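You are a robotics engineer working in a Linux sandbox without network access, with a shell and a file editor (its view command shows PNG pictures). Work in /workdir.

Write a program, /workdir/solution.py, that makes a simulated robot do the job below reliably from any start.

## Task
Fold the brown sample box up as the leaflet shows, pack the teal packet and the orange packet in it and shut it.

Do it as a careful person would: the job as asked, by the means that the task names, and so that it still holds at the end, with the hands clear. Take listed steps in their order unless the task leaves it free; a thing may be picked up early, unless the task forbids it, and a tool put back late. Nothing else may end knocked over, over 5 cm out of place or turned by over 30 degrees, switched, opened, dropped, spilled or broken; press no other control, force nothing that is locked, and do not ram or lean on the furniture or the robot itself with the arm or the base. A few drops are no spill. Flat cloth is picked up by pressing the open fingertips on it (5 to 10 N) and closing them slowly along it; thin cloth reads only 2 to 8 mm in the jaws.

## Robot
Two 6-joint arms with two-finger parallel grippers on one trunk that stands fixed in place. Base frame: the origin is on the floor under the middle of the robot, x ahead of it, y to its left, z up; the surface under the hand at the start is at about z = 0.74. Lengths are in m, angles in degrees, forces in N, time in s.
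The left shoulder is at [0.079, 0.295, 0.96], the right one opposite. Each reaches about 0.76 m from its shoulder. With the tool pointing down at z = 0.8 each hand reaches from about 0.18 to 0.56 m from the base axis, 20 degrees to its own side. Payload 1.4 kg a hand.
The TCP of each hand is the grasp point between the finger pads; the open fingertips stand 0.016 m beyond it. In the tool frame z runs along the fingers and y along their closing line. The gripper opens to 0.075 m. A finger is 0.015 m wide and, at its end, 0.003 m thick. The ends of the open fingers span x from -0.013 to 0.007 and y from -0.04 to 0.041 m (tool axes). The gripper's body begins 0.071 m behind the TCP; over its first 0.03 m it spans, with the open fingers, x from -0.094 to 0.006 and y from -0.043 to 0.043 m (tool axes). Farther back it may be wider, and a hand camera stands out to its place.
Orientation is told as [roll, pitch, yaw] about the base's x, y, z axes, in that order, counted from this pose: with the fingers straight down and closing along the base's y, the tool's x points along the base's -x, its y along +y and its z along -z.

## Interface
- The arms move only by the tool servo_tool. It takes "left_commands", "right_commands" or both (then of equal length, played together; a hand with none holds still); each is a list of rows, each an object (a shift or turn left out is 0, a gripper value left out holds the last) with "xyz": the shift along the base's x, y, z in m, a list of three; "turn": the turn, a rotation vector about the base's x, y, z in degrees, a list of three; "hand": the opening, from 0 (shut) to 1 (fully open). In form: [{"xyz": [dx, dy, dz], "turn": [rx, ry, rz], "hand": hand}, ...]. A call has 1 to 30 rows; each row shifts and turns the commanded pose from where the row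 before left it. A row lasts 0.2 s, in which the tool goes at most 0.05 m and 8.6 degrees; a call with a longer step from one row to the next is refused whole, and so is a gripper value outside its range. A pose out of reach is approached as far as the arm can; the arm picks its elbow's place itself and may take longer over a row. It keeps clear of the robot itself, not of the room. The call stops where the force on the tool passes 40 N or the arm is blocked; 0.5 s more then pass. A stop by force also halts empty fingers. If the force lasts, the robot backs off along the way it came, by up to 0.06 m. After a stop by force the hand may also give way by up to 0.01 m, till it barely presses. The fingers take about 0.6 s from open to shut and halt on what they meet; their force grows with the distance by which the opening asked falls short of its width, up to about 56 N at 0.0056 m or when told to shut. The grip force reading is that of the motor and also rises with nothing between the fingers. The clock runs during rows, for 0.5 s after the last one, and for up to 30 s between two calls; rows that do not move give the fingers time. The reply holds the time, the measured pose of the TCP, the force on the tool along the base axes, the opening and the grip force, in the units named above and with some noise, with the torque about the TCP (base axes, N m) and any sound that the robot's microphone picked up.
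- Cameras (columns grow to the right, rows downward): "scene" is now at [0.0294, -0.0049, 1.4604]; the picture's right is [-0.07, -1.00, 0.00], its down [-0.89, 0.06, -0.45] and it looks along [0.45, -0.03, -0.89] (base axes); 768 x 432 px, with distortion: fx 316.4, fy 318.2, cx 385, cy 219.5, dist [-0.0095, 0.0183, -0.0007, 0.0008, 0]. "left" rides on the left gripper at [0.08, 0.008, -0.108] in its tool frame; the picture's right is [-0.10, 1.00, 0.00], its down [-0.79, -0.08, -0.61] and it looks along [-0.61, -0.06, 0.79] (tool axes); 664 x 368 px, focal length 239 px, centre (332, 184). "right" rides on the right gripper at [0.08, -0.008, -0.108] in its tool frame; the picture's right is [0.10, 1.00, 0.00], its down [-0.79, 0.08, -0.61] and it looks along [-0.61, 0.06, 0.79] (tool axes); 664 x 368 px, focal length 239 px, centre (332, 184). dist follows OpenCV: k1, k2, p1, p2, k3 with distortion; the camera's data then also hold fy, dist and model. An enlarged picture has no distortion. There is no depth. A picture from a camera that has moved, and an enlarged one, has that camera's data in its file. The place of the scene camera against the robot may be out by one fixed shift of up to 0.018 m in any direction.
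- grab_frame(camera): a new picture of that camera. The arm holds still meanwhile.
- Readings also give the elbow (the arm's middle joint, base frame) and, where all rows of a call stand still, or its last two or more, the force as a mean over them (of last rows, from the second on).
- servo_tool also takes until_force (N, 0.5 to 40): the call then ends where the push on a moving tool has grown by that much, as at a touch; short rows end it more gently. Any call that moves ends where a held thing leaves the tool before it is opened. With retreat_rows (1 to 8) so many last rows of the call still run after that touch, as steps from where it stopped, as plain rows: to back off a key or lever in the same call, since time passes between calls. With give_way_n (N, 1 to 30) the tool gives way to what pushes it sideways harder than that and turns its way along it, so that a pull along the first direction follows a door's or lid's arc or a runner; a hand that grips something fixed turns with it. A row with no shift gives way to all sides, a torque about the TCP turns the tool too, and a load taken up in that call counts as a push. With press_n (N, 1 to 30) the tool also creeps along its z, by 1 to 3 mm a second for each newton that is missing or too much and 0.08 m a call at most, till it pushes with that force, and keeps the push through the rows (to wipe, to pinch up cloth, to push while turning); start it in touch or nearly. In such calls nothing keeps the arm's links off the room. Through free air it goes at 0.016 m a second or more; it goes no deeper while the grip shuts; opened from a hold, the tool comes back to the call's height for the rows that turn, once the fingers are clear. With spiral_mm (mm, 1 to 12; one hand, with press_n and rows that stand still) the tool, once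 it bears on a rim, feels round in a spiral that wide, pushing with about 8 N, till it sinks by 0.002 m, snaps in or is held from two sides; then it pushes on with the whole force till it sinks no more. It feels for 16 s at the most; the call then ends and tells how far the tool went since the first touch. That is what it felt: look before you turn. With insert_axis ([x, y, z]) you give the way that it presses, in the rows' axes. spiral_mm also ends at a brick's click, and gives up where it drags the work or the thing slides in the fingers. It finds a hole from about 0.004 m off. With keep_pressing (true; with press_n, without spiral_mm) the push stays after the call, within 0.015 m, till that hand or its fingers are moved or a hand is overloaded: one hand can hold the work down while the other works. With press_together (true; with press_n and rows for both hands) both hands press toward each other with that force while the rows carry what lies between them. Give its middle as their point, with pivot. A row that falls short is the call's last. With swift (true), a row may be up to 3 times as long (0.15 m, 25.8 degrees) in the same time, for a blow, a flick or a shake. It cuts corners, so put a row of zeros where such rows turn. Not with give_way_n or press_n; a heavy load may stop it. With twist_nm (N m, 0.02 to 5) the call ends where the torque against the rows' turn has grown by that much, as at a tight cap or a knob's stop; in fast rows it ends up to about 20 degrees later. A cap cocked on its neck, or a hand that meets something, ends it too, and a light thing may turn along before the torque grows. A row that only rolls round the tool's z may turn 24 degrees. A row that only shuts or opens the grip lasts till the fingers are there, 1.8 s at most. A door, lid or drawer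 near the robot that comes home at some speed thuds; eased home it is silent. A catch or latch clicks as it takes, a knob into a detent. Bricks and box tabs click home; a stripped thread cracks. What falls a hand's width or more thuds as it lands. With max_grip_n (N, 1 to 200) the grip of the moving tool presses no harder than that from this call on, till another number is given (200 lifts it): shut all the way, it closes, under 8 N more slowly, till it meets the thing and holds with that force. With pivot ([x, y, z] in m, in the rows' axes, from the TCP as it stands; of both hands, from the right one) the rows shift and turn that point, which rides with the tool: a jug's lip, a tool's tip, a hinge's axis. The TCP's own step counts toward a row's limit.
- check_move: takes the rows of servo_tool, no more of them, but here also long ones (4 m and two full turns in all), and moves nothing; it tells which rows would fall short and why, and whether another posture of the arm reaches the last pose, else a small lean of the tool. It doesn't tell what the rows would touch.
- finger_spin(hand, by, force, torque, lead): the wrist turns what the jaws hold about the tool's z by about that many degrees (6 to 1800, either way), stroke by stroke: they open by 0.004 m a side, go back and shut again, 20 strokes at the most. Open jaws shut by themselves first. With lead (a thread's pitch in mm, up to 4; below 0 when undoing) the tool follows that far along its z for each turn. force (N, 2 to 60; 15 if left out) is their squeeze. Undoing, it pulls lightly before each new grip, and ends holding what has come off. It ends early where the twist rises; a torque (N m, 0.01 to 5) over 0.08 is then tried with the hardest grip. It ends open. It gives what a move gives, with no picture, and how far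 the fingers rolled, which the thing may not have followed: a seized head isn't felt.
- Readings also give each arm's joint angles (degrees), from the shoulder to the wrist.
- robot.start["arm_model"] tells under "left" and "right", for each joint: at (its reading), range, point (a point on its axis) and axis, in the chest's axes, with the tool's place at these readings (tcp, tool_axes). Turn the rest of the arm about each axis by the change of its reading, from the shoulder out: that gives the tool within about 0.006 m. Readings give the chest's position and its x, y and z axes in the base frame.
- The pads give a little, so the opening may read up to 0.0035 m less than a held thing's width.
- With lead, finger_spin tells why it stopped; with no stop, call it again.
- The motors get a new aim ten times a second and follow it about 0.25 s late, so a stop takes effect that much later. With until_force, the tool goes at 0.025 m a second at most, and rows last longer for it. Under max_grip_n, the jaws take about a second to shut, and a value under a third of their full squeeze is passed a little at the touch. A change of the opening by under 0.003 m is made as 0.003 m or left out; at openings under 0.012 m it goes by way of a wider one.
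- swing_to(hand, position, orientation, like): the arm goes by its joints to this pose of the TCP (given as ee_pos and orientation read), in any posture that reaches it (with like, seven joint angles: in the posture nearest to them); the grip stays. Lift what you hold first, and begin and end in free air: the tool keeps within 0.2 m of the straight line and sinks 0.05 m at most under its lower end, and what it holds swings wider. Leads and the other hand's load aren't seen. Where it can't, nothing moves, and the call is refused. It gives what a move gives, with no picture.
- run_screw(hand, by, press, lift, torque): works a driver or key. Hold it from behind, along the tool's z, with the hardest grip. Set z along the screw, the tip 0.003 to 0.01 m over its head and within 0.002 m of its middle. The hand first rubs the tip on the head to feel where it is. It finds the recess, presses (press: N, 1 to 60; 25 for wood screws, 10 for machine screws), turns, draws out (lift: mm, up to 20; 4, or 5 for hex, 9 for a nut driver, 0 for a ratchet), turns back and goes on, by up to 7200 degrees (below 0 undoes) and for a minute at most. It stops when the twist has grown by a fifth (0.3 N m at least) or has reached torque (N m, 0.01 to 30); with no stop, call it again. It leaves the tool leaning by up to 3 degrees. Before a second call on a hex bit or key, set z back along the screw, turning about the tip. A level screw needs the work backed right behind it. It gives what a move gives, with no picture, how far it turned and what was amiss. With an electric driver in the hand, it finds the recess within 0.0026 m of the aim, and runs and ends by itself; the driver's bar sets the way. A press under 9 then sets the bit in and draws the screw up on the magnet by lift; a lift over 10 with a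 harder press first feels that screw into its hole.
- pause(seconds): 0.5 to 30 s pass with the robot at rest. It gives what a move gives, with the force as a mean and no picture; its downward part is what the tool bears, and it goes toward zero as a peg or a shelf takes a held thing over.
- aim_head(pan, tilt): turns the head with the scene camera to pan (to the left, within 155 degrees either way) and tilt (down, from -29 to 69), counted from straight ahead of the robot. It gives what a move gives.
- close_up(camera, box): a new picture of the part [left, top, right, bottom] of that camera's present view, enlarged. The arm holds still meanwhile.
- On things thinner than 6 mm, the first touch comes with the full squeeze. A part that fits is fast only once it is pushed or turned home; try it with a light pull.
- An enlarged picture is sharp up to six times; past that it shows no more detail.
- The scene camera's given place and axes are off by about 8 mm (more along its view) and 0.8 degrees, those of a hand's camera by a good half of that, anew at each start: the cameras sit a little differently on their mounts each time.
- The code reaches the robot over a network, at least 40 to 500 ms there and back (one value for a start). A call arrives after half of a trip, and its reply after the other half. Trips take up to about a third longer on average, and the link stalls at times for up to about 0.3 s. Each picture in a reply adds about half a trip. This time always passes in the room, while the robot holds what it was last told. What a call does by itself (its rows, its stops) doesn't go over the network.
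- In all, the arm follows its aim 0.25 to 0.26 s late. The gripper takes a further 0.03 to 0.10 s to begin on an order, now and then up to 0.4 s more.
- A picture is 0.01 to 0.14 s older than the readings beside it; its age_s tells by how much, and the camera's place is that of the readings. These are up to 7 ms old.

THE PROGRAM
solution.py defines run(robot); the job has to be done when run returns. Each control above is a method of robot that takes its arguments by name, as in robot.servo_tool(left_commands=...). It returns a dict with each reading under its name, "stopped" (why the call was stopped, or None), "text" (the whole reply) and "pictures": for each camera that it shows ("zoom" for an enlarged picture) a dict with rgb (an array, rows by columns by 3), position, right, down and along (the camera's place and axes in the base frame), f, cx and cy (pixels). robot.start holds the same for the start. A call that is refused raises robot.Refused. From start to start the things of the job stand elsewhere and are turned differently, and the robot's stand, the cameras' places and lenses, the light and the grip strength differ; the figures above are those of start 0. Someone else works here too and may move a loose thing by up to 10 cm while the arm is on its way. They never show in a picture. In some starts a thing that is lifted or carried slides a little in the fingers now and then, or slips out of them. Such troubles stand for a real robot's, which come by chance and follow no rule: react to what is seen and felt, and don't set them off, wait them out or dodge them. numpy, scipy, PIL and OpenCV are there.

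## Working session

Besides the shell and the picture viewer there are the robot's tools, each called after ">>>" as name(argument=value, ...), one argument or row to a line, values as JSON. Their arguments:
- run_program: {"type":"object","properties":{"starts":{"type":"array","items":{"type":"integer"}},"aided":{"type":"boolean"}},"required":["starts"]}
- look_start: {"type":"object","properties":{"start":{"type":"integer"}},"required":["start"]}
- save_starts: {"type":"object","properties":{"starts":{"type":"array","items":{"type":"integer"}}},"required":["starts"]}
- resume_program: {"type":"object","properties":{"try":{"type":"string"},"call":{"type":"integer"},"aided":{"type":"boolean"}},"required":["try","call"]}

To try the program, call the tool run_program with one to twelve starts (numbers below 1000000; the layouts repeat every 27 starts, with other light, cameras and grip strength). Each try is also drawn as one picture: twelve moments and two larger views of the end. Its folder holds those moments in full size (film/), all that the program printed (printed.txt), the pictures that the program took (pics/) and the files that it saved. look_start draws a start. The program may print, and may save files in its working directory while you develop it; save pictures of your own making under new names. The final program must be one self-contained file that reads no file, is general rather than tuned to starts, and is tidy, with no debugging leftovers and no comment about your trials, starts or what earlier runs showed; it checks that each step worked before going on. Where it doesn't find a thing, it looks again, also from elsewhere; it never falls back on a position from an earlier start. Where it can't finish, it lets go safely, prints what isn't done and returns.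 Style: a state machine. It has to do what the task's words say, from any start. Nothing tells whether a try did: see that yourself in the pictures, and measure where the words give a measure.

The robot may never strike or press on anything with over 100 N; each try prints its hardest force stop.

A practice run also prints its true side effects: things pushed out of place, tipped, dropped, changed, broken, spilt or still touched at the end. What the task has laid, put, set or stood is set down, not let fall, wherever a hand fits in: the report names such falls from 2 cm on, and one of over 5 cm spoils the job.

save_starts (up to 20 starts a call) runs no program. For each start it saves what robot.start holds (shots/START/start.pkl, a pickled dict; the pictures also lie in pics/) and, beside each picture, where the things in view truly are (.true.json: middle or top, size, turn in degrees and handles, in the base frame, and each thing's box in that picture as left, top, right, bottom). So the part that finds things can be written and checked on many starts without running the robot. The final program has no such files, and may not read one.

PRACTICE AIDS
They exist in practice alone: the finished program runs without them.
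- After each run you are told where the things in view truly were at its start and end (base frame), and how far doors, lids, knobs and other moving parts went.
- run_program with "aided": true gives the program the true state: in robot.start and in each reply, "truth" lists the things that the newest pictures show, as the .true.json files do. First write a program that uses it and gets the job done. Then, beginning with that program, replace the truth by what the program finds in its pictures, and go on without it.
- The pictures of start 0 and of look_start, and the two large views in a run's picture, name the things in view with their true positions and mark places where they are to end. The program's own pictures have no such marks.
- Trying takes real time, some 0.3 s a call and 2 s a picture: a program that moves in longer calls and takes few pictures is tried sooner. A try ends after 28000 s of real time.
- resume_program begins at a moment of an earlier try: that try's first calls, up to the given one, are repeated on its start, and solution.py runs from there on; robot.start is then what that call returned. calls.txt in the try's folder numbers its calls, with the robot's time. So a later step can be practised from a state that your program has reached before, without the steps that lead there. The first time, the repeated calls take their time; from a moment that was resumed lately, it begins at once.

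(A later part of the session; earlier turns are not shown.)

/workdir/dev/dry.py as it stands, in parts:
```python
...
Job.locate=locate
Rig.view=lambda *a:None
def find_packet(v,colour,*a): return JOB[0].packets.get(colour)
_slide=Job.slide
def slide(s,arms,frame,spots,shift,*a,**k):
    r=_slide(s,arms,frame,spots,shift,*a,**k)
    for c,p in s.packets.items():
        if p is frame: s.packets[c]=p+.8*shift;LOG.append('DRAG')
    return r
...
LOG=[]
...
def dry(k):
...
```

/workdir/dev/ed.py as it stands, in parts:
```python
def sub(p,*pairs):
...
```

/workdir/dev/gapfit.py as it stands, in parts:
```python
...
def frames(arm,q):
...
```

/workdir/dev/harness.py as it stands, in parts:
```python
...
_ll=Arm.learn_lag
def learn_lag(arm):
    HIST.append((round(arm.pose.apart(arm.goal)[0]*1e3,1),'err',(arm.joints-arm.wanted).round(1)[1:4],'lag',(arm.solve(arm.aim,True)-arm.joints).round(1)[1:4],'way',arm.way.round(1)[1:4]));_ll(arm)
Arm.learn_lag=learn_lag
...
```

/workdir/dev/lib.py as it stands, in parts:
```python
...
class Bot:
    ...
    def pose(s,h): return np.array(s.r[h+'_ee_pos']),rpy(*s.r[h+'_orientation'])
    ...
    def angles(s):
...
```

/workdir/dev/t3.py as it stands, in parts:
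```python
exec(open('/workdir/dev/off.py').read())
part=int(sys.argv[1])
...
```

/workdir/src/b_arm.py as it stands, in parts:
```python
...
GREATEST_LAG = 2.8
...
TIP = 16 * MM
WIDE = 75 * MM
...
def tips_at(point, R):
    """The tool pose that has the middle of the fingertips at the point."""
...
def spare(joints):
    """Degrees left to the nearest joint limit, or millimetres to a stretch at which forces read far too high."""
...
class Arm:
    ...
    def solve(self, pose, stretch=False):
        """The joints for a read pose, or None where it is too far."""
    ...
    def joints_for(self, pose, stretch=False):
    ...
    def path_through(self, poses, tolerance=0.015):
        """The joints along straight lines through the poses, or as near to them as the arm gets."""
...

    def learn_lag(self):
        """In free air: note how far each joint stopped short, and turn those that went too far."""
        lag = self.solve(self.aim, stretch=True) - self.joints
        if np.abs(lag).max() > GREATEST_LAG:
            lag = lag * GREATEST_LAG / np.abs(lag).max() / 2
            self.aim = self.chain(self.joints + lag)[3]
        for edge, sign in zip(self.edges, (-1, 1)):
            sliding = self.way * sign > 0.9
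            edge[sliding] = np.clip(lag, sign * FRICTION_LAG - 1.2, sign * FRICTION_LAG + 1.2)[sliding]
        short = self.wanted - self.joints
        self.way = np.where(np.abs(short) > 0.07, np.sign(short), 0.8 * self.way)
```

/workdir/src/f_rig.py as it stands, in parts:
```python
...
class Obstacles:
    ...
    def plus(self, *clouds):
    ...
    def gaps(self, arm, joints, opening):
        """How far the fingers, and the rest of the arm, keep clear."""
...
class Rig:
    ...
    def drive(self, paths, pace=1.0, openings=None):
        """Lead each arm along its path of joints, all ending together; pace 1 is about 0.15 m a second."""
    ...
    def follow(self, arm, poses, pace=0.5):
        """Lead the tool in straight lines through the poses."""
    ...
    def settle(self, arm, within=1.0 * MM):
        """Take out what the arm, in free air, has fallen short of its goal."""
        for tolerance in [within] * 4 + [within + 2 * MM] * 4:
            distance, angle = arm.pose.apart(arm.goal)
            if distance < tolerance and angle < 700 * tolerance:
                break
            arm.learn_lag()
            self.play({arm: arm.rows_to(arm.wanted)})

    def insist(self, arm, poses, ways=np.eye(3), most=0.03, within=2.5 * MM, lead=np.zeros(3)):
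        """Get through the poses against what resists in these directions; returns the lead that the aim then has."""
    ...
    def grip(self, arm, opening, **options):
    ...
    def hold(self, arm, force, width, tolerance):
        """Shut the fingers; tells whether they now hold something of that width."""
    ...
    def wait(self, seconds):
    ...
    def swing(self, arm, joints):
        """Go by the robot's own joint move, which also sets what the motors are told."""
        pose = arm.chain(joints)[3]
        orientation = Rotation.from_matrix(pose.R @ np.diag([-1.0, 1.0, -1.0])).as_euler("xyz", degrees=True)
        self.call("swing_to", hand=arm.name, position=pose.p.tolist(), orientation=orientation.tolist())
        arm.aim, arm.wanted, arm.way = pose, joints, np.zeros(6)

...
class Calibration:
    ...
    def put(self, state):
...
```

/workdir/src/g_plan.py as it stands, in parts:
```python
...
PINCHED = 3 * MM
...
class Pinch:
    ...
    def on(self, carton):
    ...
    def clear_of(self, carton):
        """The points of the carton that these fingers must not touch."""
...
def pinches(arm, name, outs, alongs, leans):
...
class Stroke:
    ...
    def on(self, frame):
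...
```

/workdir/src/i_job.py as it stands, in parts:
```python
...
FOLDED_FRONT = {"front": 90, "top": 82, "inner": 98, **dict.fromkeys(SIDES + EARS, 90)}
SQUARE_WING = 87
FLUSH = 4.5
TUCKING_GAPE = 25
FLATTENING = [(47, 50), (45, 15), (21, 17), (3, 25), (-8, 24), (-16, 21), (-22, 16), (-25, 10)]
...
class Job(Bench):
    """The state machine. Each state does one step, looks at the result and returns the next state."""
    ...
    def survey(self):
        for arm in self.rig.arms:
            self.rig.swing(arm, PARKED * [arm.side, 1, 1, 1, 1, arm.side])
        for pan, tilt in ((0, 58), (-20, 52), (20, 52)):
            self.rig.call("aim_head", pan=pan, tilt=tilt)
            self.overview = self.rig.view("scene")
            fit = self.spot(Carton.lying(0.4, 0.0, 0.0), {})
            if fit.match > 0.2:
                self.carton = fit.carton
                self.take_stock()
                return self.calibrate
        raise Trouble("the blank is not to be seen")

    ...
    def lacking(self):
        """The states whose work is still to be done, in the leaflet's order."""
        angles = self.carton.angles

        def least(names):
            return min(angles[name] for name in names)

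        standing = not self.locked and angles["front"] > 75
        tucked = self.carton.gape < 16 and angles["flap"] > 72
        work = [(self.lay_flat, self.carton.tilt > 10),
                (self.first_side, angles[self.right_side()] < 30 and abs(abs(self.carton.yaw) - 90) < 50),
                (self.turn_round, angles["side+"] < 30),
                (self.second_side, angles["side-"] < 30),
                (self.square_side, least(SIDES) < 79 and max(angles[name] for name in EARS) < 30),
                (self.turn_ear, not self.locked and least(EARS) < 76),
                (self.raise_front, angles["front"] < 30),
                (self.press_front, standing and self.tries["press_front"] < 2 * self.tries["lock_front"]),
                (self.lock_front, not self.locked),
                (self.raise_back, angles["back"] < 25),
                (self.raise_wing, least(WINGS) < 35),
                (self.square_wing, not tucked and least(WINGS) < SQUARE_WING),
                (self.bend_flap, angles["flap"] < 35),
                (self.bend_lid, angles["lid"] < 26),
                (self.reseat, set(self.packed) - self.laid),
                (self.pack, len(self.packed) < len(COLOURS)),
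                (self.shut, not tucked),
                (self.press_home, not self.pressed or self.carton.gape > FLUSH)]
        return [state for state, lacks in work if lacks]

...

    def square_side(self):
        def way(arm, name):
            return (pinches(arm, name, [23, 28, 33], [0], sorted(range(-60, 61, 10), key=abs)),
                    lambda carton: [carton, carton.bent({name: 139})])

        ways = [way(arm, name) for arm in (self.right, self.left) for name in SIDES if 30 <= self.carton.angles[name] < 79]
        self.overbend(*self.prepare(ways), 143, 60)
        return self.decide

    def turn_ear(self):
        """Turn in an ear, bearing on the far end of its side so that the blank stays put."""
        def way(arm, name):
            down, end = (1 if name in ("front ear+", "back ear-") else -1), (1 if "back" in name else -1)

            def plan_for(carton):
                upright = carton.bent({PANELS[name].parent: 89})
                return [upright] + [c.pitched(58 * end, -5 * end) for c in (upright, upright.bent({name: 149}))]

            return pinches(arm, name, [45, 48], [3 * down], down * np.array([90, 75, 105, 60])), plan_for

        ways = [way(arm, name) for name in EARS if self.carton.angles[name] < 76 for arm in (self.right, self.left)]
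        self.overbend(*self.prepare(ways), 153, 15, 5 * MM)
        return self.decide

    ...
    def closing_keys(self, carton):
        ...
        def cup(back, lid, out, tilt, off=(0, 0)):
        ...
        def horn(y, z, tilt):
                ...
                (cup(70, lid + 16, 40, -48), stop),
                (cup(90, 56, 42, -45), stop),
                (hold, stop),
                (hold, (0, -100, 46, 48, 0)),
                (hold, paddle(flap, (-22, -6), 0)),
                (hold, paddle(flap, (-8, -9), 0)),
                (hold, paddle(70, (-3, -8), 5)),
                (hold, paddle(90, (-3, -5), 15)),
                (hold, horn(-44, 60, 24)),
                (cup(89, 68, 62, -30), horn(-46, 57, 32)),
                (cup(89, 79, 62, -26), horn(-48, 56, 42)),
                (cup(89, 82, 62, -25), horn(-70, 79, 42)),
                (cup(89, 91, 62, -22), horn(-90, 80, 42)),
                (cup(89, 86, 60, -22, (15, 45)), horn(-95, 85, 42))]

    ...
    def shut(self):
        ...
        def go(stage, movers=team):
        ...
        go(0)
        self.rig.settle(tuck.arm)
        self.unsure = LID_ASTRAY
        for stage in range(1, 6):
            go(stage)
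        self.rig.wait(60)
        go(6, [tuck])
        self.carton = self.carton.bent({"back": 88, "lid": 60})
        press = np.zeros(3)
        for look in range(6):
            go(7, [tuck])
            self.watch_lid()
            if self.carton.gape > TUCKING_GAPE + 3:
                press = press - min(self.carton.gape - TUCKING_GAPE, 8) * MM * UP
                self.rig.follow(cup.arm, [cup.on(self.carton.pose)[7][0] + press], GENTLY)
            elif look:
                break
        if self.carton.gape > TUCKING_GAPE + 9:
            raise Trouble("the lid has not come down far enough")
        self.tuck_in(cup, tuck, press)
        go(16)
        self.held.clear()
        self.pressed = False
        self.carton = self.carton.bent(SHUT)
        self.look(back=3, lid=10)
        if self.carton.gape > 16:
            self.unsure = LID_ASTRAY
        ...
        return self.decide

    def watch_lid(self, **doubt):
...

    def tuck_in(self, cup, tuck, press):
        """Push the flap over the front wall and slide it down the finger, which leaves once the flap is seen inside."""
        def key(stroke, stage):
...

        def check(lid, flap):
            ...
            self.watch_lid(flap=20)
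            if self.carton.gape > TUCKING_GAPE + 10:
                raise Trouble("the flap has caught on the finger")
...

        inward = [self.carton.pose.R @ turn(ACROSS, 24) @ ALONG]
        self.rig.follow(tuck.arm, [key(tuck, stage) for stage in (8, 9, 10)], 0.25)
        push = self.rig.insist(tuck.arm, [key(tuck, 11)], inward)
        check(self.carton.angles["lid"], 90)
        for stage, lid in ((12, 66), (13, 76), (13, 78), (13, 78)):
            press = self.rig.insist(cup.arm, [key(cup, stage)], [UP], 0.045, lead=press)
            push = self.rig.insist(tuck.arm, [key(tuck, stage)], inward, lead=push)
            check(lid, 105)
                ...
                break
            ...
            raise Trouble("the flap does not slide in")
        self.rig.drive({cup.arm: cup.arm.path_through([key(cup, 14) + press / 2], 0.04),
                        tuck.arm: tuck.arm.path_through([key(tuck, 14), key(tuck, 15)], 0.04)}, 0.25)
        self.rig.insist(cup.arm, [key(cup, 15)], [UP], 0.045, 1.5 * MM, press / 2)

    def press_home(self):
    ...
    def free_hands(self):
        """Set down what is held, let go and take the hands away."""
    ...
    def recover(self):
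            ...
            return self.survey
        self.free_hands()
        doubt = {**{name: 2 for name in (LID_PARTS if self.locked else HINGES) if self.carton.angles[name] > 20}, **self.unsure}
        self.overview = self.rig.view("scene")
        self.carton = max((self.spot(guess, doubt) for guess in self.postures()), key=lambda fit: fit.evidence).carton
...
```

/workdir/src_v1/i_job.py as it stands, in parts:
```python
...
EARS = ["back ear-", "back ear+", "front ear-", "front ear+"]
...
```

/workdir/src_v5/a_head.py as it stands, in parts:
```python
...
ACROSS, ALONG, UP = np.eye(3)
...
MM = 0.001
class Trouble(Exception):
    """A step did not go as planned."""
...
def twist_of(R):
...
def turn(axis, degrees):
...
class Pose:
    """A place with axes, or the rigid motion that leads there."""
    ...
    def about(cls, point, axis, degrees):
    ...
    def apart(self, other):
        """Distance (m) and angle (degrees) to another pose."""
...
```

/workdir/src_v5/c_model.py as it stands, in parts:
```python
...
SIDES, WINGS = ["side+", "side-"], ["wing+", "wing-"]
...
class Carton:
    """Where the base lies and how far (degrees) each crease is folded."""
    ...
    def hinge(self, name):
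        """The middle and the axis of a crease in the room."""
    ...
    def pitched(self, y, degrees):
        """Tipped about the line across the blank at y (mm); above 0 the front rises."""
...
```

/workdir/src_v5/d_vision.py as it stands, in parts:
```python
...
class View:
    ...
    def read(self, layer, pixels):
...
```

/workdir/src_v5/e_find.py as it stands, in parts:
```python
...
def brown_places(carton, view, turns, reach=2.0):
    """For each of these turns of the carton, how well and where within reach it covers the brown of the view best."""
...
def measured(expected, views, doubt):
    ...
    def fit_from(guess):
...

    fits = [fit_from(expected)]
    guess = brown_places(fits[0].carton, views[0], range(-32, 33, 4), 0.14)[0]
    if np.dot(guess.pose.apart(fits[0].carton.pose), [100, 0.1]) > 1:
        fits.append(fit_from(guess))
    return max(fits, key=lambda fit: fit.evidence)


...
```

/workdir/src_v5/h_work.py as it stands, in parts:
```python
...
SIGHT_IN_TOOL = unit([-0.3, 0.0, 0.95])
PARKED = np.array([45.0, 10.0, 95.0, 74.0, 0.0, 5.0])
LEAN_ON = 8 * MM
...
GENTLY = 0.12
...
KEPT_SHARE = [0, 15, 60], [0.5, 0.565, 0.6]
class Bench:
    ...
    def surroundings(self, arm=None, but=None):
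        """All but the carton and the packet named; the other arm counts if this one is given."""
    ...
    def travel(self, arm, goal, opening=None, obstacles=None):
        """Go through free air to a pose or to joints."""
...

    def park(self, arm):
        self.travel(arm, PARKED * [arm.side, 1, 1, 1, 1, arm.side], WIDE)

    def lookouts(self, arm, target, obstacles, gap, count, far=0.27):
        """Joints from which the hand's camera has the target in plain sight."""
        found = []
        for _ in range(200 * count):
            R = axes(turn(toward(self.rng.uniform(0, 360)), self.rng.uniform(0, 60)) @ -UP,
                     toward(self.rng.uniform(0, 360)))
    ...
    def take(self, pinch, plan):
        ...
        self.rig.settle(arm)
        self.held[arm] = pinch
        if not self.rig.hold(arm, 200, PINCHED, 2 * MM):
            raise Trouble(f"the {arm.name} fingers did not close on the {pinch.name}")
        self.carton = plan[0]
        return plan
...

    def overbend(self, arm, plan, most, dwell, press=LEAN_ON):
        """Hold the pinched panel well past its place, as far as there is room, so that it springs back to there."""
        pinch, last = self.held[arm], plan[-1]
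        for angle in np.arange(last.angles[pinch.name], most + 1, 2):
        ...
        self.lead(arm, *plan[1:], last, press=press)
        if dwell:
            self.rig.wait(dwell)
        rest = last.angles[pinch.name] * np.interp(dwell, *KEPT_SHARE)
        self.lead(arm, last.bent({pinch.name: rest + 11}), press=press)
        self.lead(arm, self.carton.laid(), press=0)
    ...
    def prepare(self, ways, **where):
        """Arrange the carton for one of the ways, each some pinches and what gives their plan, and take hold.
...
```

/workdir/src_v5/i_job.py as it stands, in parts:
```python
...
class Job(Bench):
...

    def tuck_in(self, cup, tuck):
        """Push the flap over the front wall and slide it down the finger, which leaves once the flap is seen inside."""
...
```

```bash
cd /workdir && cp -r src src_v6 && cat dev/ed.py && cat > /tmp/e1.py <<'E'
import sys; sys.path.insert(0,'/workdir/dev')
from ed import sub
sub('b_arm.py','''    def learn_lag(self):
        """In free air: note how far each joint stopped short, and turn those that went too far."""
        lag = self.solve(self.aim, stretch=True) - self.joints
        if np.abs(lag).max() > GREATEST_LAG:
''','''    def learn_lag(self, free):
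        """Note how far each joint stopped short, and turn those that went too far.

        In an arm that moves freely, a lag beyond what friction makes tells that the robot aims elsewhere.
        """
        lag = self.solve(self.aim, stretch=True) - self.joints
        if free and np.abs(lag).max() > GREATEST_LAG:
''')
sub('f_rig.py','''        for tolerance in [within] * 4 + [within + 2 * MM] * 4:
            distance, angle = arm.pose.apart(arm.goal)
            if distance < tolerance and angle < 700 * tolerance:
                break
            arm.learn_lag()
''','''        before = np.inf
        for tolerance in [within] * 4 + [within + 2 * MM] * 4:
            distance, angle = arm.pose.apart(arm.goal)
            miss = max(distance, angle / 700)
            if miss < tolerance:
                break
            arm.learn_lag(free=miss < 0.8 * before)
            before = miss
''')
sub('e_find.py','''    fits = [fit_from(expected)]
    guess = brown_places(fits[0].carton, views[0], range(-32, 33, 4), 0.14)[0]
    if np.dot(guess.pose.apart(fits[0].carton.pose), [100, 0.1]) > 1:
        fits.append(fit_from(guess))
    return max(fits, key=lambda fit: fit.evidence)
''','''    def better(fit, guess):
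        return max(fit, fit_from(guess), key=lambda fit: fit.evidence)

    best = fit_from(expected)
    brown = brown_places(best.carton, views[0], range(-60, 61, 4), 0.14)[0]
    if np.dot(brown.pose.apart(best.carton.pose), [100, 0.1]) > 1:
        best = better(best, brown)
    if np.dot(expected.pose.apart(best.carton.pose), [100, 0.1]) > 3:
        best = better(best, Carton(best.carton.pose, expected.angles))
    return best
''')
sub('h_work.py','''        self.held[arm] = pinch
        if not self.rig.hold(arm, 200, PINCHED, 2 * MM):
''','''        self.held[arm] = pinch
        if not self.rig.hold(arm, 200, PINCHED, 2 * MM):
            self.unsure = {pinch.name: 30}
''','''    def overbend(self, arm, plan, most, dwell, press=LEAN_ON):
        """Hold the pinched panel well past its place, as far as there is room, so that it springs back to there."""
''','''    def nudge(self, arm, angle):
        """Push a pinched panel on to that angle with one fingertip, which takes less room than the pinch."""
        name, pinched = self.held[arm].name, self.held[arm].on(self.carton)
        pivot, axis = self.carton.hinge(name)
        reached = self.carton.angles[name] + np.degrees(twist_of(arm.pose.R @ pinched.R.T) @ axis)
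        tips = Pose.about(pivot, axis, angle - reached)(arm.pose([0, 0, TIP]))
        steeper, onward = turn(axis, -7), self.carton.frames[name].R[:, 2]
        self.rig.grip(arm, 12.5 * MM)
        pushing = tips_at(tips + steeper @ onward * (arm.width - PINCHED) / 2, steeper @ pinched.R)
        self.rig.insist(arm, [pushing], [onward], 0.015, MM)

    def overbend(self, arm, plan, most, dwell, press=LEAN_ON, least=0):
        """Hold the pinched panel well past its place, as far as there is room, so that it springs back to there."""
''','''        if dwell:
            self.rig.wait(dwell)
        rest = last.angles[pinch.name] * np.interp(dwell, *KEPT_SHARE)
''','''        if last.angles[pinch.name] < least:
            self.nudge(arm, least)
        if dwell:
            self.rig.wait(dwell)
        rest = max(last.angles[pinch.name], least) * np.interp(dwell, *KEPT_SHARE)
''')
sub('i_job.py','''SQUARE_WING = 87
''','''SQUARE_SIDE, SQUARE_EAR, SQUARE_WING = 80, 81, 87
''','TUCKING_GAPE = 25','TUCKING_GAPE = 29',
'least(SIDES) < 79 and','least(SIDES) < SQUARE_SIDE and','least(EARS) < 76','least(EARS) < SQUARE_EAR',
'''    def square_side(self):
        def way(arm, name):
            return (pinches(arm, name, [23, 28, 33], [0], sorted(range(-60, 61, 10), key=abs)),
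''','''    def square_side(self):
        """Hold a side over the base for so long that it stays upright."""
        def way(arm, name):
            return (pinches(arm, name, [33, 28], [0], sorted(range(-60, 61, 10), key=abs)),
''','''        ways = [way(arm, name) for arm in (self.right, self.left) for name in SIDES if 30 <= self.carton.angles[name] < 79]
        self.overbend(*self.prepare(ways), 143, 60)
''','''        ways = [way(arm, name) for arm in (self.right, self.left) for name in SIDES
                if 30 <= self.carton.angles[name] < SQUARE_SIDE]
        self.overbend(*self.prepare(ways), 143, 60, least=151)
''','''        """Turn in an ear, bearing on the far end of its side so that the blank stays put."""
        def way(arm, name):
''','''        """Turn in an ear, bearing on the far end of its side (harder if it is half in) so that the blank stays put."""
        def bearing(name):
            return 5 if self.carton.angles[name] < 20 else 9

        def way(arm, name):
''','''[c.pitched(58 * end, -5 * end) for c in''','''[c.pitched(58 * end, -bearing(name) * end) for c in''',
'''        ways = [way(arm, name) for name in EARS if self.carton.angles[name] < 76 for arm in (self.right, self.left)]
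        self.overbend(*self.prepare(ways), 153, 15, 5 * MM)
''','''        arm, plan = self.prepare([way(arm, name) for name in EARS if self.carton.angles[name] < SQUARE_EAR
                                  for arm in (self.right, self.left)])
        self.overbend(arm, plan, 153, 15, bearing(self.held[arm].name) * MM)
''','''                (hold, horn(-44, 60, 24)),
                (cup(89, 68, 62, -30), horn(-46, 57, 32)),
                (cup(89, 79, 62, -26), horn(-48, 56, 42)),
''','''                (hold, horn(-45, 60, 24)),
                (hold, horn(-47, 51, 24)),
                (cup(89, 68, 62, -30), horn(-47, 50, 32)),
                (cup(89, 79, 62, -26), horn(-48, 50, 42)),
''','''        press = np.zeros(3)
        for look in range(6):
            go(7, [tuck])
            self.watch_lid()
            if self.carton.gape > TUCKING_GAPE + 3:
                press = press - min(self.carton.gape - TUCKING_GAPE, 8) * MM * UP
                self.rig.follow(cup.arm, [cup.on(self.carton.pose)[7][0] + press], GENTLY)
            elif look:
                break
        if self.carton.gape > TUCKING_GAPE + 9:
            raise Trouble("the lid has not come down far enough")
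        self.tuck_in(cup, tuck, press)
        go(16)
''','''        for look in range(6):
            go(7, [tuck])
            self.watch_lid()
            excess = self.carton.gape - TUCKING_GAPE
            if excess > 4:
                self.rig.follow(cup.arm, [cup.arm.goal + -min(0.65 * excess, 6) * MM * UP], GENTLY)
            elif look:
                break
        if excess > 7:
            raise Trouble("the lid has not come down far enough")
        self.tuck_in(cup, tuck)
        go(17)
''','def tuck_in(self, cup, tuck, press):','def tuck_in(self, cup, tuck):','TUCKING_GAPE + 10','TUCKING_GAPE + 8',
'''        push = self.rig.insist(tuck.arm, [key(tuck, 11)], inward)
        check(self.carton.angles["lid"], 90)
        for stage, lid in ((12, 66), (13, 76), (13, 78), (13, 78)):
''','''        push, press = self.rig.insist(tuck.arm, [key(tuck, 11), key(tuck, 12)], inward), np.zeros(3)
        check(self.carton.angles["lid"], 90)
        for stage, lid in ((13, 66), (14, 76), (14, 78), (14, 78)):
''','''        self.rig.drive({cup.arm: cup.arm.path_through([key(cup, 14) + press / 2], 0.04),
                        tuck.arm: tuck.arm.path_through([key(tuck, 14), key(tuck, 15)], 0.04)}, 0.25)
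        self.rig.insist(cup.arm, [key(cup, 15)], [UP], 0.045, 1.5 * MM, press / 2)
''','''        self.rig.drive({cup.arm: cup.arm.path_through([key(cup, 15) + press / 2], 0.04),
                        tuck.arm: tuck.arm.path_through([key(tuck, 15), key(tuck, 16)], 0.04)}, 0.25)
        self.rig.insist(cup.arm, [key(cup, 16)], [UP], 0.045, 1.5 * MM, press / 2)
''','''        self.free_hands()
        doubt = {''','''        self.free_hands()
        self.reset_aims()
        doubt = {''','''        for arm in self.rig.arms:
            self.rig.swing(arm, PARKED * [arm.side, 1, 1, 1, 1, arm.side])
        for pan''','''        self.reset_aims()
        for pan''')
sub('h_work.py','''    def park(self, arm):
        self.travel(arm, PARKED * [arm.side, 1, 1, 1, 1, arm.side], WIDE)
''','''    def park(self, arm):
        self.travel(arm, PARKED[arm.side], WIDE)

    def reset_aims(self):
        """Bring the raised arms to their parking places by the robot's own move, after which its aims are known."""
        for arm in self.rig.arms:
            self.rig.swing(arm, PARKED[arm.side])
''','PARKED = np.array([45.0, 10.0, 95.0, 74.0, 0.0, 5.0])','PARKED = {side: np.array([45.0 * side, 10, 95, 74, 0, 5 * side]) for side in (1, -1)}')
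sub('f_rig.py','''        """Go by the robot's own joint move, which also sets what the motors are told."""
''','')
E
python3 /tmp/e1.py; sed -i 's/def learn_lag(arm):/def learn_lag(arm,free):/; s/;_ll(arm)/;_ll(arm,free)/' dev/harness.py; grep -n "PARKED" src/*.py dev/*.py; sh /tmp/sh.sh 094_start74 40
```

```text
def sub(p,*pairs):
    p='/workdir/src/'+p if '/' not in p else p
    s=open(p).read()
    for a,b in zip(pairs[::2],pairs[1::2]):
        assert s.count(a)==1,(p,s.count(a),a)
        s=s.replace(a,b)
    open(p,'w').write(s)
src/h_work.py:7:PARKED = {side: np.array([45.0 * side, 10, 95, 74, 0, 5 * side]) for side in (1, -1)}
src/h_work.py:64:        self.travel(arm, PARKED[arm.side], WIDE)
src/h_work.py:69:            self.rig.swing(arm, PARKED[arm.side])
dev/mkstock.py:12:    for a in job.rig.arms: a.joints=a.wanted=PARKED*[a.side,1,1,1,1,a.side];a.pose=a.goal
dev/x_block.py:3:    for a in rig.arms: rig.swing(a, PARKED * [a.side, 1, 1, 1, 1, a.side])
=== 965 t=1784 real=2444 shut (431,-74) yaw -150.0 b=34 l=35 fl=52 w+=103 w-=98
 [972] look m=0.54/492 moved 1,0 err -2.4 -2.9 0.0 l[1,1,0] r[,0,-2,,0]
 [985] S [-1 -2  0] 1 tilt 0 [88, 55, 52, 103, 98] r[-3 55 49][-3  2  0] l[  1 -68  34][ 1 -1 -2]
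 [990] S [-1 -2  0] 0 tilt 0 [90, 55, 52, 103, 98] r[-4 42 64][-4  0  6] l[  2 -68  34][ 2 -1 -2]
 [995] held 60 (431,-72) yaw -150.0 b=90 l=59 fl=52 w+=103 w-=98
 [996] S [-1 -1  0] 0 tilt 0 [90, 59, 52, 103, 98] r[ 2 42 60][2 0 2] l[  -1 -105   41][-1 -5 -5]
 [999] S [-1 -2  0] 0 tilt 0 [90, 58, 52, 103, 98] r[ 2 42 60][2 0 2] l[   1 -104   79][ 1  0 -1]
 [1002] look m=0.59/284 moved 2,0 err -2.3 -2.6 -0.2 b=91/90 l=57/58 l[,0,-1,,2] r[0,1,2]
 [1003] S [-1 -2  0] 0 tilt 0 [89, 66, 52, 103, 98] r[ 1 41 54][ 1 -1  2] l[   3 -101   82][0 0 0]
 [1004] S [-1 -2  0] 0 tilt 0 [89, 66, 52, 103, 98] r[ 1 41 54][ 1 -1  2] l[   1 -103   80][1 1 0]
 [1007] look m=0.60/260 moved 0,0 err -2.0 -2.6 0.1 b=91/89 l=64/66 l[-1,,0,,0] r[,1,-2,,0]
 [1008] S [-1 -1  0] 0 tilt 0 [88, 68, 78, 103, 98] r[ 3 44 52][2 0 2] l[ -1 -77  55][-1 -9 -5]
 [1009] S [-2  0  0] 0 tilt 0 [86, 71, 90, 103, 98] r[ 3 44 51][2 0 1] l[ -1 -66  48][ -1 -13  -8]
 [1010] S [-2  0  0] 0 tilt 0 [85, 72, 93, 103, 98] r[ 3 45 51][2 1 1] l[  1 -63  48][  1 -21 -13]
 [1011] S [-2  0  0] 0 tilt 0 [85, 72, 98, 103, 98] r[ 3 45 51][2 1 1] l[  1 -59  47][  1 -28 -19]
 [1012] S [-2  0  0] 0 tilt 0 [85, 71, 103, 103, 98] r[ 3 45 52][2 1 2] l[  1 -56  48][  1 -31 -20]
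 [1015] look m=0.59/275 moved 2,1 err -1.9 -3.3 -0.3 b=87/85 l=70/71 fl=87/103 l[1,1,1] r[,0,-1,,1]
 [1016] S [-4  0  0] 2 tilt 0 [85, 70, 105, 103, 98] r[-1 42 57][-1  5  6] l[ -2 -58  49][  0 -30 -20]
 [1017] S [-4  5  0] 2 tilt 0 [88, 69, 109, 103, 98] r[-1 42 57][-1  5  6] l[ -2 -50  46][ -2 -23 -18]
 [1020] look m=0.58/286 moved 5,2 err -2.3 -2.5 -0.5 b=89/88 l=69/69 fl=93/109 l[-2,,1,-1] r[,1,-2,-1]
 [1021] S [-8  5  0] 3 tilt 0 [90, 67, 113, 103, 98] r[-3 37 54][-3  3 12] l[  0 -56  45][ -4 -24 -18]
 [1022] S [-10   5   0] 3 tilt 0 [90, 74, 115, 103, 98] r[-6 36 48][-6  2 13] l[  1 -55  45][ -3 -23 -18]
 [1023] S [-10  11   0] 2 tilt 0 [89, 80, 111, 103, 98] r[-6 38 45][-6  4 10] l[  0 -51  40][  0 -23 -22]
 [1026] look m=0.61/265 moved 8,1 err -2.3 -2.0 0.0 b=90/89 l=80/80 fl=120/110 l[0,1,1] r[1,0,2]
 [1027] S [-10  10   0] 3 tilt 0 [87, 87, 91, 103, 98] r[-1 32 43][-1 -1  4] l[  0 -97  74][0 0 0]
 [1028] S [-10  10   0] 3 tilt 0 [88, 92, 87, 103, 98] r[-1 31 36][-1 -2  5] l[  0 -97  74][0 0 0]
 [1029] S [-10  10   0] 3 tilt 0 [88, 92, 87, 103, 98] r[-2 31 38][-2 -2  5] l[  0 -97  74][0 0 0]
 [1030] S [-10  10   0] 3 tilt 0 [87, 93, 87, 103, 98] r[ 2 51 85][ 2  1 -3] l[  -1 -101   78][-1  1 -1]
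 [1034] look m=0.67/360 moved 0,0 err -2.1 -3.2 -0.4 l=90/93 l[-1,-1,-1] r[-1,-2,-1]
=== 1034 t=1938 real=2701 press_home (445,-77) yaw -147.3 b=87 l=93 fl=87 w+=103 w-=98
 [1040] look m=0.72/175 moved 0,0 err -2.1 -2.8 -0.1 l=89/93 r[,0,-1,,0]
 [1049] look m=0.71/193 moved 0,0 err -2.0 -3.0 -0.2 l=88/93 r[,0,,1,-1]
=== 1049 t=1964 real=2726 finish (445,-77) yaw -147.3 b=87 l=93 fl=87 w+=103 w-=98
 [1053] held 3 (445,-77) yaw -147.3 b=87 l=93 fl=87 w+=103 w-=98
 [1056] look m=0.67/343 moved 0,0 err -2.0 -3.4 -0.3 l=89/93 r[-1,-1,,0]
=== 1058 t=1990 real=2749 end (445,-77) yaw -148.0 b=87 l=93 fl=87 w+=103 w-=98
TRUE [89.5, 80.2, 98.8, 87.4, 92.7, 86.9] [[26.0, 9.0, 11.0], [-34.0, 10.0, 11.0]]
END 1058 real=2749 survey calibrate first_sidex2 second_side square_sidex2 turn_earx5 raise_front lock_front raise_back raise_wingx2 square_wing lay_f
```

```bash
cd /workdir && for s in 73 59 60 61 63 64 65 76 80; do echo "-- $s"; grep -v -E "hist|insist" runs/094_start$s/log.txt | awk '/=== .* shut/{f=1} f' | awk '/held 60/{g=1} g' | grep -E " S |look|TROUBLE" | awk '/look.*fl=/{print prev; n++} /TROUBLE/{print; exit} {prev=$0}' | cut -c1-130 | head -5; done
```

```text
-- 73
 [1180] S [ -1 -13   0] 0 tilt 0 [90, 62, 113, 103, 100] r[ 0 39 53][ 2 -1  0] l[  3 -52  53][  3 -16 -11]
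 [1189] S [ -2 -18   0] 1 tilt 0 [87, 66, 126, 103, 100] r[ 2 39 58][ 2  2 -1] l[  0 -54  53][ 0 -5 -1]
 [1198] S [ -6 -28   0] 1 tilt 0 [89, 73, 140, 103, 100] r[-5 22 48][ -5 -12  29] l[ -2 -54  53][-2  5  5]
 [1203] S [ -6 -33   0] 1 tilt 0 [90, 72, 141, 103, 100] r[ 2 31 47][ 2 -3 28] l[ -2 -55  54][-2  4  6]
 [1210] S [ -9 -43   0] 1 tilt 0 [90, 72, 142, 103, 100] r[-3 23 49][ -3 -11  30] l[  0 -56  55][ 0  9 10]
-- 59
 [862] S [1 1 0] -1 tilt 0 [86, 77, 74, 103, 99] r[-2 42 48][ 2  0 -1] l[  3 -65  54][  3 -40 -14]
 [872] S [ 1 20  0] 1 tilt 0 [87, 76, 74, 103, 99] r[-2 50 55][-2 13 -7] l[  1 -53  54][  1 -15  -5]
 [878] S [ 0 30  0] 1 tilt 0 [87, 85, 52, 103, 99] r[-5 43 46][-5  9  0] l[  0 -55  53][  0 -16  -4]
 [886] S [ 0 28  0] 1 tilt 0 [78, 59, 41, 103, 99] r[-2 47 90][-2 -3  2] l[  -3 -101   76][-3  1 -3]
TROUBLE [890] shut: the lid has sprung open []
-- 60
 [848] S [0 1 0] 0 tilt 0 [86, 67, 103, 103, 101] r[ 0 42 59][0 0 1] l[  1 -56  48][  1 -31 -20]
 [854] S [-2  4  0] 2 tilt 0 [90, 64, 111, 103, 101] r[-1 40 59][-1  3  5] l[ -3 -53  45][ -3 -26 -19]
 [860] S [-6  7  0] 3 tilt 0 [88, 82, 110, 103, 101] r[-6 34 48][-6  0 15] l[  3 -53  39][  2 -25 -23]
 [866] S [-5  2  0] 3 tilt 0 [88, 93, 86, 103, 101] r[ 9 48 78][  9  -2 -10] l[  -2 -102   77][-2  0 -2]
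 [870] look m=0.64/371 moved 5,0 err 16.1 -4.7 -0.9 l=89/93 fl=90/86 w-=106/101 l[-2,-3,,2] r[-1,,3,,3]
-- 61
 [949] S [2 2 0] -2 tilt 0 [90, 62, 51, 99, 103] r[ 1 40 58][ 1 -2  0] l[  -1 -102   84][-1  2  5]
 [954] S [3 2 0] -2 tilt 0 [90, 62, 51, 99, 103] r[ 7 41 55][ 0 -2 -1] l[   0 -101   79][0 3 0]
 [962] S [3 2 0] -2 tilt 0 [90, 62, 112, 99, 103] r[-1 37 59][ 2 -2  0] l[  1 -54  49][  1 -25 -18]
 [967] S [3 3 0] -1 tilt 0 [91, 61, 111, 99, 103] r[ 5 41 58][5 4 0] l[ -3 -57  50][ -3 -27 -13]
 [973] S [2 6 0] 0 tilt 0 [91, 76, 117, 99, 103] r[-3 35 50][-3  1  9] l[  1 -52  46][  1 -21 -14]
-- 63
 [981] S [-1 -1  0] 0 tilt 0 [87, 67, 109, 100, 97] r[ 0 44 55][ 0 -1  4] l[  0 -52  48][  0 -25 -19]
 [989] S [-4  5  0] 2 tilt 0 [90, 68, 112, 100, 97] r[-3 39 57][-3  2  7] l[ -4 -51  47][ -4 -16 -13]
 [996] S [-6  8  0] 2 tilt 0 [90, 76, 112, 100, 97] r[-4 37 48][-4  3  7] l[  2 -53  37][  1 -24 -24]
-- 64
 [920] S [3 7 0] -1 tilt 0 [85, 74, 98, 103, 99] r[ 1 44 51][-1  1  1] l[  1 -53  54][  1 -28 -14]
 [928] S [ 3 11  0] -1 tilt 0 [86, 74, 110, 103, 99] r[-2 40 57][-2  3  4] l[  0 -53  53][  0 -16  -7]
 [937] S [ 3 11  0] -1 tilt 0 [89, 75, 115, 103, 99] r[-1 33 50][-1 -1 11] l[  0 -54  54][ 0 -5  1]
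-- 65
 [944] S [ 0 -4  0] 0 tilt 0 [90, 60, 53, 100, 103] r[-1 40 59][-1 -2  1] l[   0 -104   77][ 0 -1 -1]
 [949] S [-2 -9  0] 0 tilt 0 [90, 63, 53, 100, 103] r[ 3 38 55][ 3 -4  0] l[   1 -104   78][ 1 -1  0]
 [957] S [-2 -9  0] 0 tilt 0 [90, 63, 113, 100, 103] r[-1 42 56][ 3 -4  1] l[  5 -53  47][  5 -28 -21]
 [962] S [-3 -9  0] 0 tilt 0 [91, 63, 111, 100, 103] r[ 2 42 58][2 5 4] l[  0 -55  49][  0 -28 -15]
 [968] S [-5 -3  0] 1 tilt 0 [90, 75, 112, 100, 103] r[-2 40 50][-2  6  5] l[  5 -51  42][  5 -19 -18]
-- 76
 [804] S [-1 -2  0] 0 tilt 0 [85, 72, 99, 100, 103] l[ 1 42 57][ 0 -3 -1] r[ -3 -55  53][ -3 -17 -10]
 [809] S [1 0 0] -1 tilt 0 [85, 73, 111, 100, 103] l[ 3 41 59][3 4 1] r[ -4 -54  54][ -4 -15  -5]
 [817] S [8 2 0] -3 tilt 0 [87, 85, 92, 100, 103] l[14 36 47][14  2 19] r[ -1 -55  49][ -1 -11  -5]
 [824] S [ 6 -4  0] -4 tilt 0 [88, 94, 86, 100, 103] l[ 3 48 89][ 3 -2  1] r[   1 -103   79][ 1 -1  0]
 [828] look m=0.62/397 moved 7,1 err 3.4 -0.2 -0.1 l=92/94 fl=90/86 w+=104/100 l[-1,-2,,0] r[0,2,2]
-- 80
 [963] S [-1  3  0] 1 tilt 0 [90, 64, 114, 100, 103] l[ 5 38 63][ 3 -1  5] r[ -2 -54  54][ -2 -18 -10]
 [969] S [-1  4  0] 1 tilt 0 [91, 63, 116, 100, 103] l[ 0 35 60][ 0 -2  6] r[ -3 -54  54][ -3 -17  -5]
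 [977] S [6 3 0] 1 tilt 0 [90, 76, 126, 100, 103] l[12 33 52][12 -1 31] r[  1 -57  55][  1 -19  -2]
```

```bash
cd /workdir && cat > /tmp/e2.py <<'E'
import sys; sys.path.insert(0,'/workdir/dev')
from ed import sub
sub('i_job.py','''                (hold, horn(-45, 60, 24)),
                (hold, horn(-47, 51, 24)),
''','''                (hold, horn(-52, 57, 24)),
                (hold, horn(-46, 52, 24)),
''','horn(-47, 50, 32)','horn(-47, 51, 32)',
'''        inward = [self.carton.pose.R @ turn(ACROSS, 24) @ ALONG]
''','''        lengthwise = [self.carton.pose.R @ ALONG, UP]
''','[key(tuck, 11), key(tuck, 12)], inward), np','[key(tuck, 11), key(tuck, 12)], lengthwise, 0.04), np',
'[key(tuck, stage)], inward, lead=push)','[key(tuck, stage)], lengthwise, 0.04, lead=push)')
E
python3 /tmp/e2.py; sed -i 's/PARKED\*\[a.side,1,1,1,1,a.side\]/PARKED[a.side]/' dev/mkstock.py; cat >> dev/dry.py <<'E'
E
python3 - <<'E'
import re
s=open('/workdir/dev/dry.py').read()
s=s.replace("Rig.view=lambda *a:None","""Rig.view=lambda *a:None
_nudge=Job.nudge
def nudge(s,arm,angle):
    p=s.held[arm];c=s.carton;arm.pose=p.on(c);g0=s.surroundings(arm).plus(p.clear_of(c)).gaps(arm,arm.joints_for(arm.pose),PINCHED)
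    _nudge(s,arm,angle);g=s.surroundings(arm).plus(p.clear_of(c)).gaps(arm,arm.joints,arm.width)
    LOG.append(f'N{p.choice}{c.angles[p.name]:.0f} {(g0/MM).round()}{(g/MM).round()} sp{spare(arm.joints):.0f}')
Job.nudge=nudge""")
open('/workdir/dev/dry.py','w').write(s)
E
nproc; for k in "0 1 2 3 4 5 6" "7 8 9 10 11 12 13" "14 15 16 17 18 19 20" "21 22 23 24 25 26"; do STOP=raise_front timeout 550 python3 dev/dry.py $k > "/tmp/dry_${k%% *}.txt" 2>&1 & done; wait; cat /tmp/dry_{0,7,14,21}.txt | cut -c1-260
```

```text
2
0 [ 0.21 -0.18]  s1: s1:R s2:RL sq:LN(33, 0, 30, -1)143 [11. 17.][ 3. 15.] sp35 sq:>(42,-10,-105)RRN(33, 0, -30, 1)143 [8. 5.][3. 9.] sp21 ear:R ear:R ear:>(42,-10,-120)RR ear:>(42,-10,-165)RR | 17s carries 3
1 [ 0.16 -0.23]  s1: s1:R s2:RL sq:RN(33, 0, -10, 1)143 [14. 27.][ 6. 29.] sp37 sq:RN(33, 0, 20, -1)143 [8. 5.][5. 9.] sp47 ear:L ear:L ear:>(38,-11,-105)RR ear:>(42,-11,-135)RR | 22s carries 2
2 [ 0.31 -0.33]  s1: s1:R s2:>(42,-21,-100)RRL sq:RN(33, 0, -10, 1)143 [14. 27.][ 6. 29.] sp22 sq:RN(33, 0, 30, -1)143 [8. 5.][3. 9.] sp30 ear:>(42,-21,-120)RR ear:R ear:>(42,-21,-135)RR ear:>(42,-21,-180)RR | 20s carries 4
3 [ 0.26 -0.28]  s1: s1:R s2:RL sq:RN(33, 0, -20, 1)143 [12. 23.][ 5. 24.] sp17 sq:>(42,-20,-105)RRN(33, 0, 40, -1)143 [9. 5.][3. 5.] sp18 ear:R ear:>(42,-20,-120)RR ear:>(42,-20,-135)RR ear:>(42,-16,-165)RR | 18s carries 4
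4 [ 0.21 -0.28]  s1: s1:R turn_round: sq:>(38,-8,150)RRN(33, 0, -10, 1)143 [14. 27.][ 6. 29.] sp41 turn_round:>(44,-14,175)R>(41,-21,-100)R s1:R sq:RN(33, 0, -10, 1)143 [9. 5.][6. 9.] sp21 ear:>(42,-20,-120)RR ear:R ear:>(42,-20,-135)RR ear:>(42,-16,-165)RR | 
5 [ 0.26 -0.28]  s1: s1:R s2:RL sq:RN(33, 0, -20, 1)143 [12. 23.][ 5. 24.] sp18 sq:>(42,-16,-90)RRN(28, 0, 30, -1)143 [9. 5.][ 2. 10.] sp38 ear:>(42,-16,-120)RR ear:R ear:>(42,-16,-135)RR ear:>(42,-16,-165)RR | 19s carries 4
6 [ 0.26 -0.18]  s1: s1:R s2:>(42,-6,-80)RRL sq:RN(33, 0, 40, -1)143 [10.  9.][3. 5.] sp34 sq:RN(33, 0, -20, 1)143 [8. 5.][5. 9.] sp25 ear:L ear:>(42,-6,-105)RR ear:R ear:>(42,-6,-120)RR | 16s carries 3
7 [ 0.26 -0.28]  s1: s1:R s2:>(42,-16,-90)RRL sq:RN(33, 0, -10, 1)143 [14. 27.][ 6. 29.] sp28 sq:RN(28, 0, 30, -1)143 [9. 5.][ 2. 10.] sp36 ear:>(42,-16,-120)RR ear:R ear:>(42,-16,-135)RR ear:>(42,-16,-165)RR | 20s carries 4
8 [ 0.16 -0.18]  s1: s1:R s2:RL sq:RN(33, 0, -10, 1)143 [14. 27.][ 6. 29.] sp12 sq:RN(28, 0, 30, -1)143 [9. 5.][ 2. 10.] sp42 ear:L ear:L ear:>(38,-6,-105)RR ear:>(42,-10,-120)RR | 20s carries 2
9 [ 0.21 -0.23]  s1: s1:R s2:>(38,-11,-80)RRL sq:RN(33, 0, 0, 1)143 [15. 21.][ 6. 30.] sp11 sq:>(38,-11,-90)RRN(28, 0, 30, -1)143 [9. 5.][ 2. 10.] sp29 ear:L ear:>(38,-11,-105)RR ear:>(42,-11,-120)RR ear:R | 23s carries 4
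10 [ 0.21 -0.23]  s1: s1:R s2:>(38,-11,-110)RRL sq:LN(33, 0, 30, -1)143 [11. 17.][ 3. 15.] sp19 sq:>(38,-11,-90)RRN(33, 0, -10, 1)143 [9. 5.][6. 9.] sp18 ear:>(38,-11,-105)RR ear:>(42,-11,-120)RR ear:R ear:>(42,-11,-165)RR | 21s carries 5
11 [ 0.31 -0.28]  s1: s1:R s2:>(42,-16,-90)RRL sq:RN(33, 0, -10, 1)143 [14. 27.][ 6. 29.] sp27 sq:RN(28, 0, 30, -1)143 [9. 5.][ 2. 10.] sp34 ear:>(42,-16,-120)RR ear:R ear:>(42,-16,-135)RR ear:>(42,-16,-165)RR | 22s carries 4
12 [ 0.31 -0.13]  s1: s1:R s2:>(42,-1,-110)RRL sq:LN(33, 0, 20, -1)143 [12. 23.][ 5. 24.] sp39 sq:>(42,-5,-90)RRN(33, 0, -30, 1)143 [8. 5.][3. 9.] sp30 ear:L ear:>(42,-5,-105)RR ear:R ear:>(42,-5,-120)RR | 17s carries 4
13 [ 0.21 -0.18]  s1: s1:R s2:RL sq:LN(33, 0, 30, -1)143 [11. 17.][ 3. 15.] sp21 sq:>(42,-10,-105)RRN(33, 0, -30, 1)143 [8. 5.][3. 9.] sp18 ear:R ear:R ear:>(42,-10,-120)RR ear:>(42,-10,-165)RR | 12s carries 3
14 [ 0.26 -0.28]  s1: s1:R s2:RL sq:LN(33, 0, 40, -1)143 [10.  9.][3. 5.] sp9 sq:>(42,-16,-90)RRN(33, 0, 0, 1)143 [15.  5.][6. 9.] sp10 ear:>(42,-16,-120)RR ear:R ear:>(42,-16,-135)RR ear:>(42,-16,-165)RR | 20s carries 4
15 [ 0.21 -0.28]  s1: s1:R s2:>(42,-16,-90)RRL sq:RN(33, 0, -10, 1)143 [14. 27.][ 6. 29.] sp21 sq:RN(28, 0, 30, -1)143 [9. 5.][ 2. 10.] sp38 ear:>(42,-16,-120)RR ear:R ear:R ear:>(42,-20,165)RR | 22s carries 3
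16 [ 0.26 -0.28]  s1: s1:R s2:RL sq:RN(33, 0, -10, 1)143 [14. 27.][ 6. 29.] sp15 sq:RN(33, 0, 40, -1)143 [9. 5.][3. 5.] sp17 ear:>(38,-12,-105)RR ear:>(42,-12,-120)RR ear:>(46,-12,-120)RR ear:>(46,-12,-180)RR | 22s carries 4
17 [ 0.21 -0.28]  s1: s1:R s2:>(42,-16,-110)RRL sq:RN(33, 0, -20, 1)143 [12. 23.][ 5. 24.] sp14 sq:>(42,-16,-90)RRN(28, 0, 30, -1)143 [9. 5.][ 2. 10.] sp37 ear:>(42,-16,-120)RR ear:R ear:R ear:>(42,-16,-165)RR | 20s carries 4
18 [ 0.31 -0.28]  s1: s1:R s2:RL sq:RN(33, 0, -20, 1)143 [12. 23.][ 5. 24.] sp18 sq:>(42,-20,-105)RRN(33, 0, 40, -1)143 [9. 5.][3. 5.] sp20 ear:R ear:>(42,-20,-120)RR ear:>(42,-20,-135)RR ear:>(38,-16,-165)RR | 20s carries 4
19 [ 0.16 -0.23]  s1: s1:R s2:RL sq:LN(33, 0, 40, -1)143 [10.  9.][3. 5.] sp24 sq:>(38,-11,-90)RRN(33, 0, -10, 1)143 [9. 5.][6. 9.] sp15 ear:>(38,-11,-105)RR ear:>(38,-11,-135)RR ear:>(42,-11,-135)RR ear:>(42,-11,-165)RR | 17s carries 5
20 [ 0.31 -0.28]  s1: s1:R s2:RL sq:RN(33, 0, 40, -1)143 [10.  9.][3. 5.] sp25 sq:RN(33, 0, -20, 1)143 [8. 5.][5. 9.] sp23 ear:R ear:R ear:>(46,-12,-120)RR ear:>(42,-16,-165)RR | 12s carries 2
21 [ 0.26 -0.18]  s1: s1:R s2:RL sq:LN(33, 0, 30, -1)143 [11. 17.][ 3. 15.] sp25 sq:>(42,-10,-105)RRN(28, 0, -30, 1)143 [9. 5.][ 2. 10.] sp22 ear:R ear:R ear:>(42,-10,-120)RR ear:>(42,-10,-165)RR | 17s carries 3
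22 [ 0.21 -0.18]  s1: s1:R s2:RL sq:LN(33, 0, 40, -1)143 [10.  9.][3. 5.] sp30 sq:>(42,-10,-105)RRN(33, 0, -30, 1)143 [8. 5.][3. 9.] sp20 ear:R ear:R ear:>(42,-10,-120)RR ear:>(42,-10,-165)RR | 16s carries 3
23 [ 0.16 -0.23]  s1: s1:R turn_round: sq:>(38,-7,150)RRN(33, 0, -10, 1)143 [14. 27.][ 6. 29.] sp41 turn_round:>(44,-9,175)R>(41,-16,-100)R s1:R sq:RN(33, 0, -20, 1)143 [8. 5.][5. 9.] sp17 ear:R ear:R ear:>(38,-15,-165)RR ear:R | 17s carries 4
24 [ 0.16 -0.13]  s1: s1:R s2:RL sq:RN(33, 0, -20, 1)143 [12. 23.][ 5. 24.] sp14 sq:>(38,-1,-105)RLN(33, 0, 20, -1)143 [8. 5.][5. 9.] sp24 ear:R ear:>(38,-1,-75)RL ear:>(42,-5,-135)RR ear:>(42,-5,-120)RR | 25s carries 4
25 [ 0.16 -0.13]  s1: s1:R s2:RL sq:LN(33, 0, 30, -1)143 [11. 17.][ 3. 15.] sp32 sq:>(38,-5,-90)RRN(28, 0, -20, 1)143 [9. 5.][ 2. 10.] sp18 ear:R ear:L ear:>(42,-5,-120)RR ear:R | 18s carries 2
26 [ 0.21 -0.18]  s1:R turn_round: sq:RN(33, 0, -30, 1)139 [12. 21.][ 4. 19.] sp17 turn_round:>(44,-4,175)R>(41,-11,-100)L s1:R sq:RN(33, 0, -30, 1)143 [8. 5.][3. 9.] sp17 ear:R ear:R ear:>(42,-6,-120)RR ear:>(42,-6,-165)RR | 16s carries 4
```

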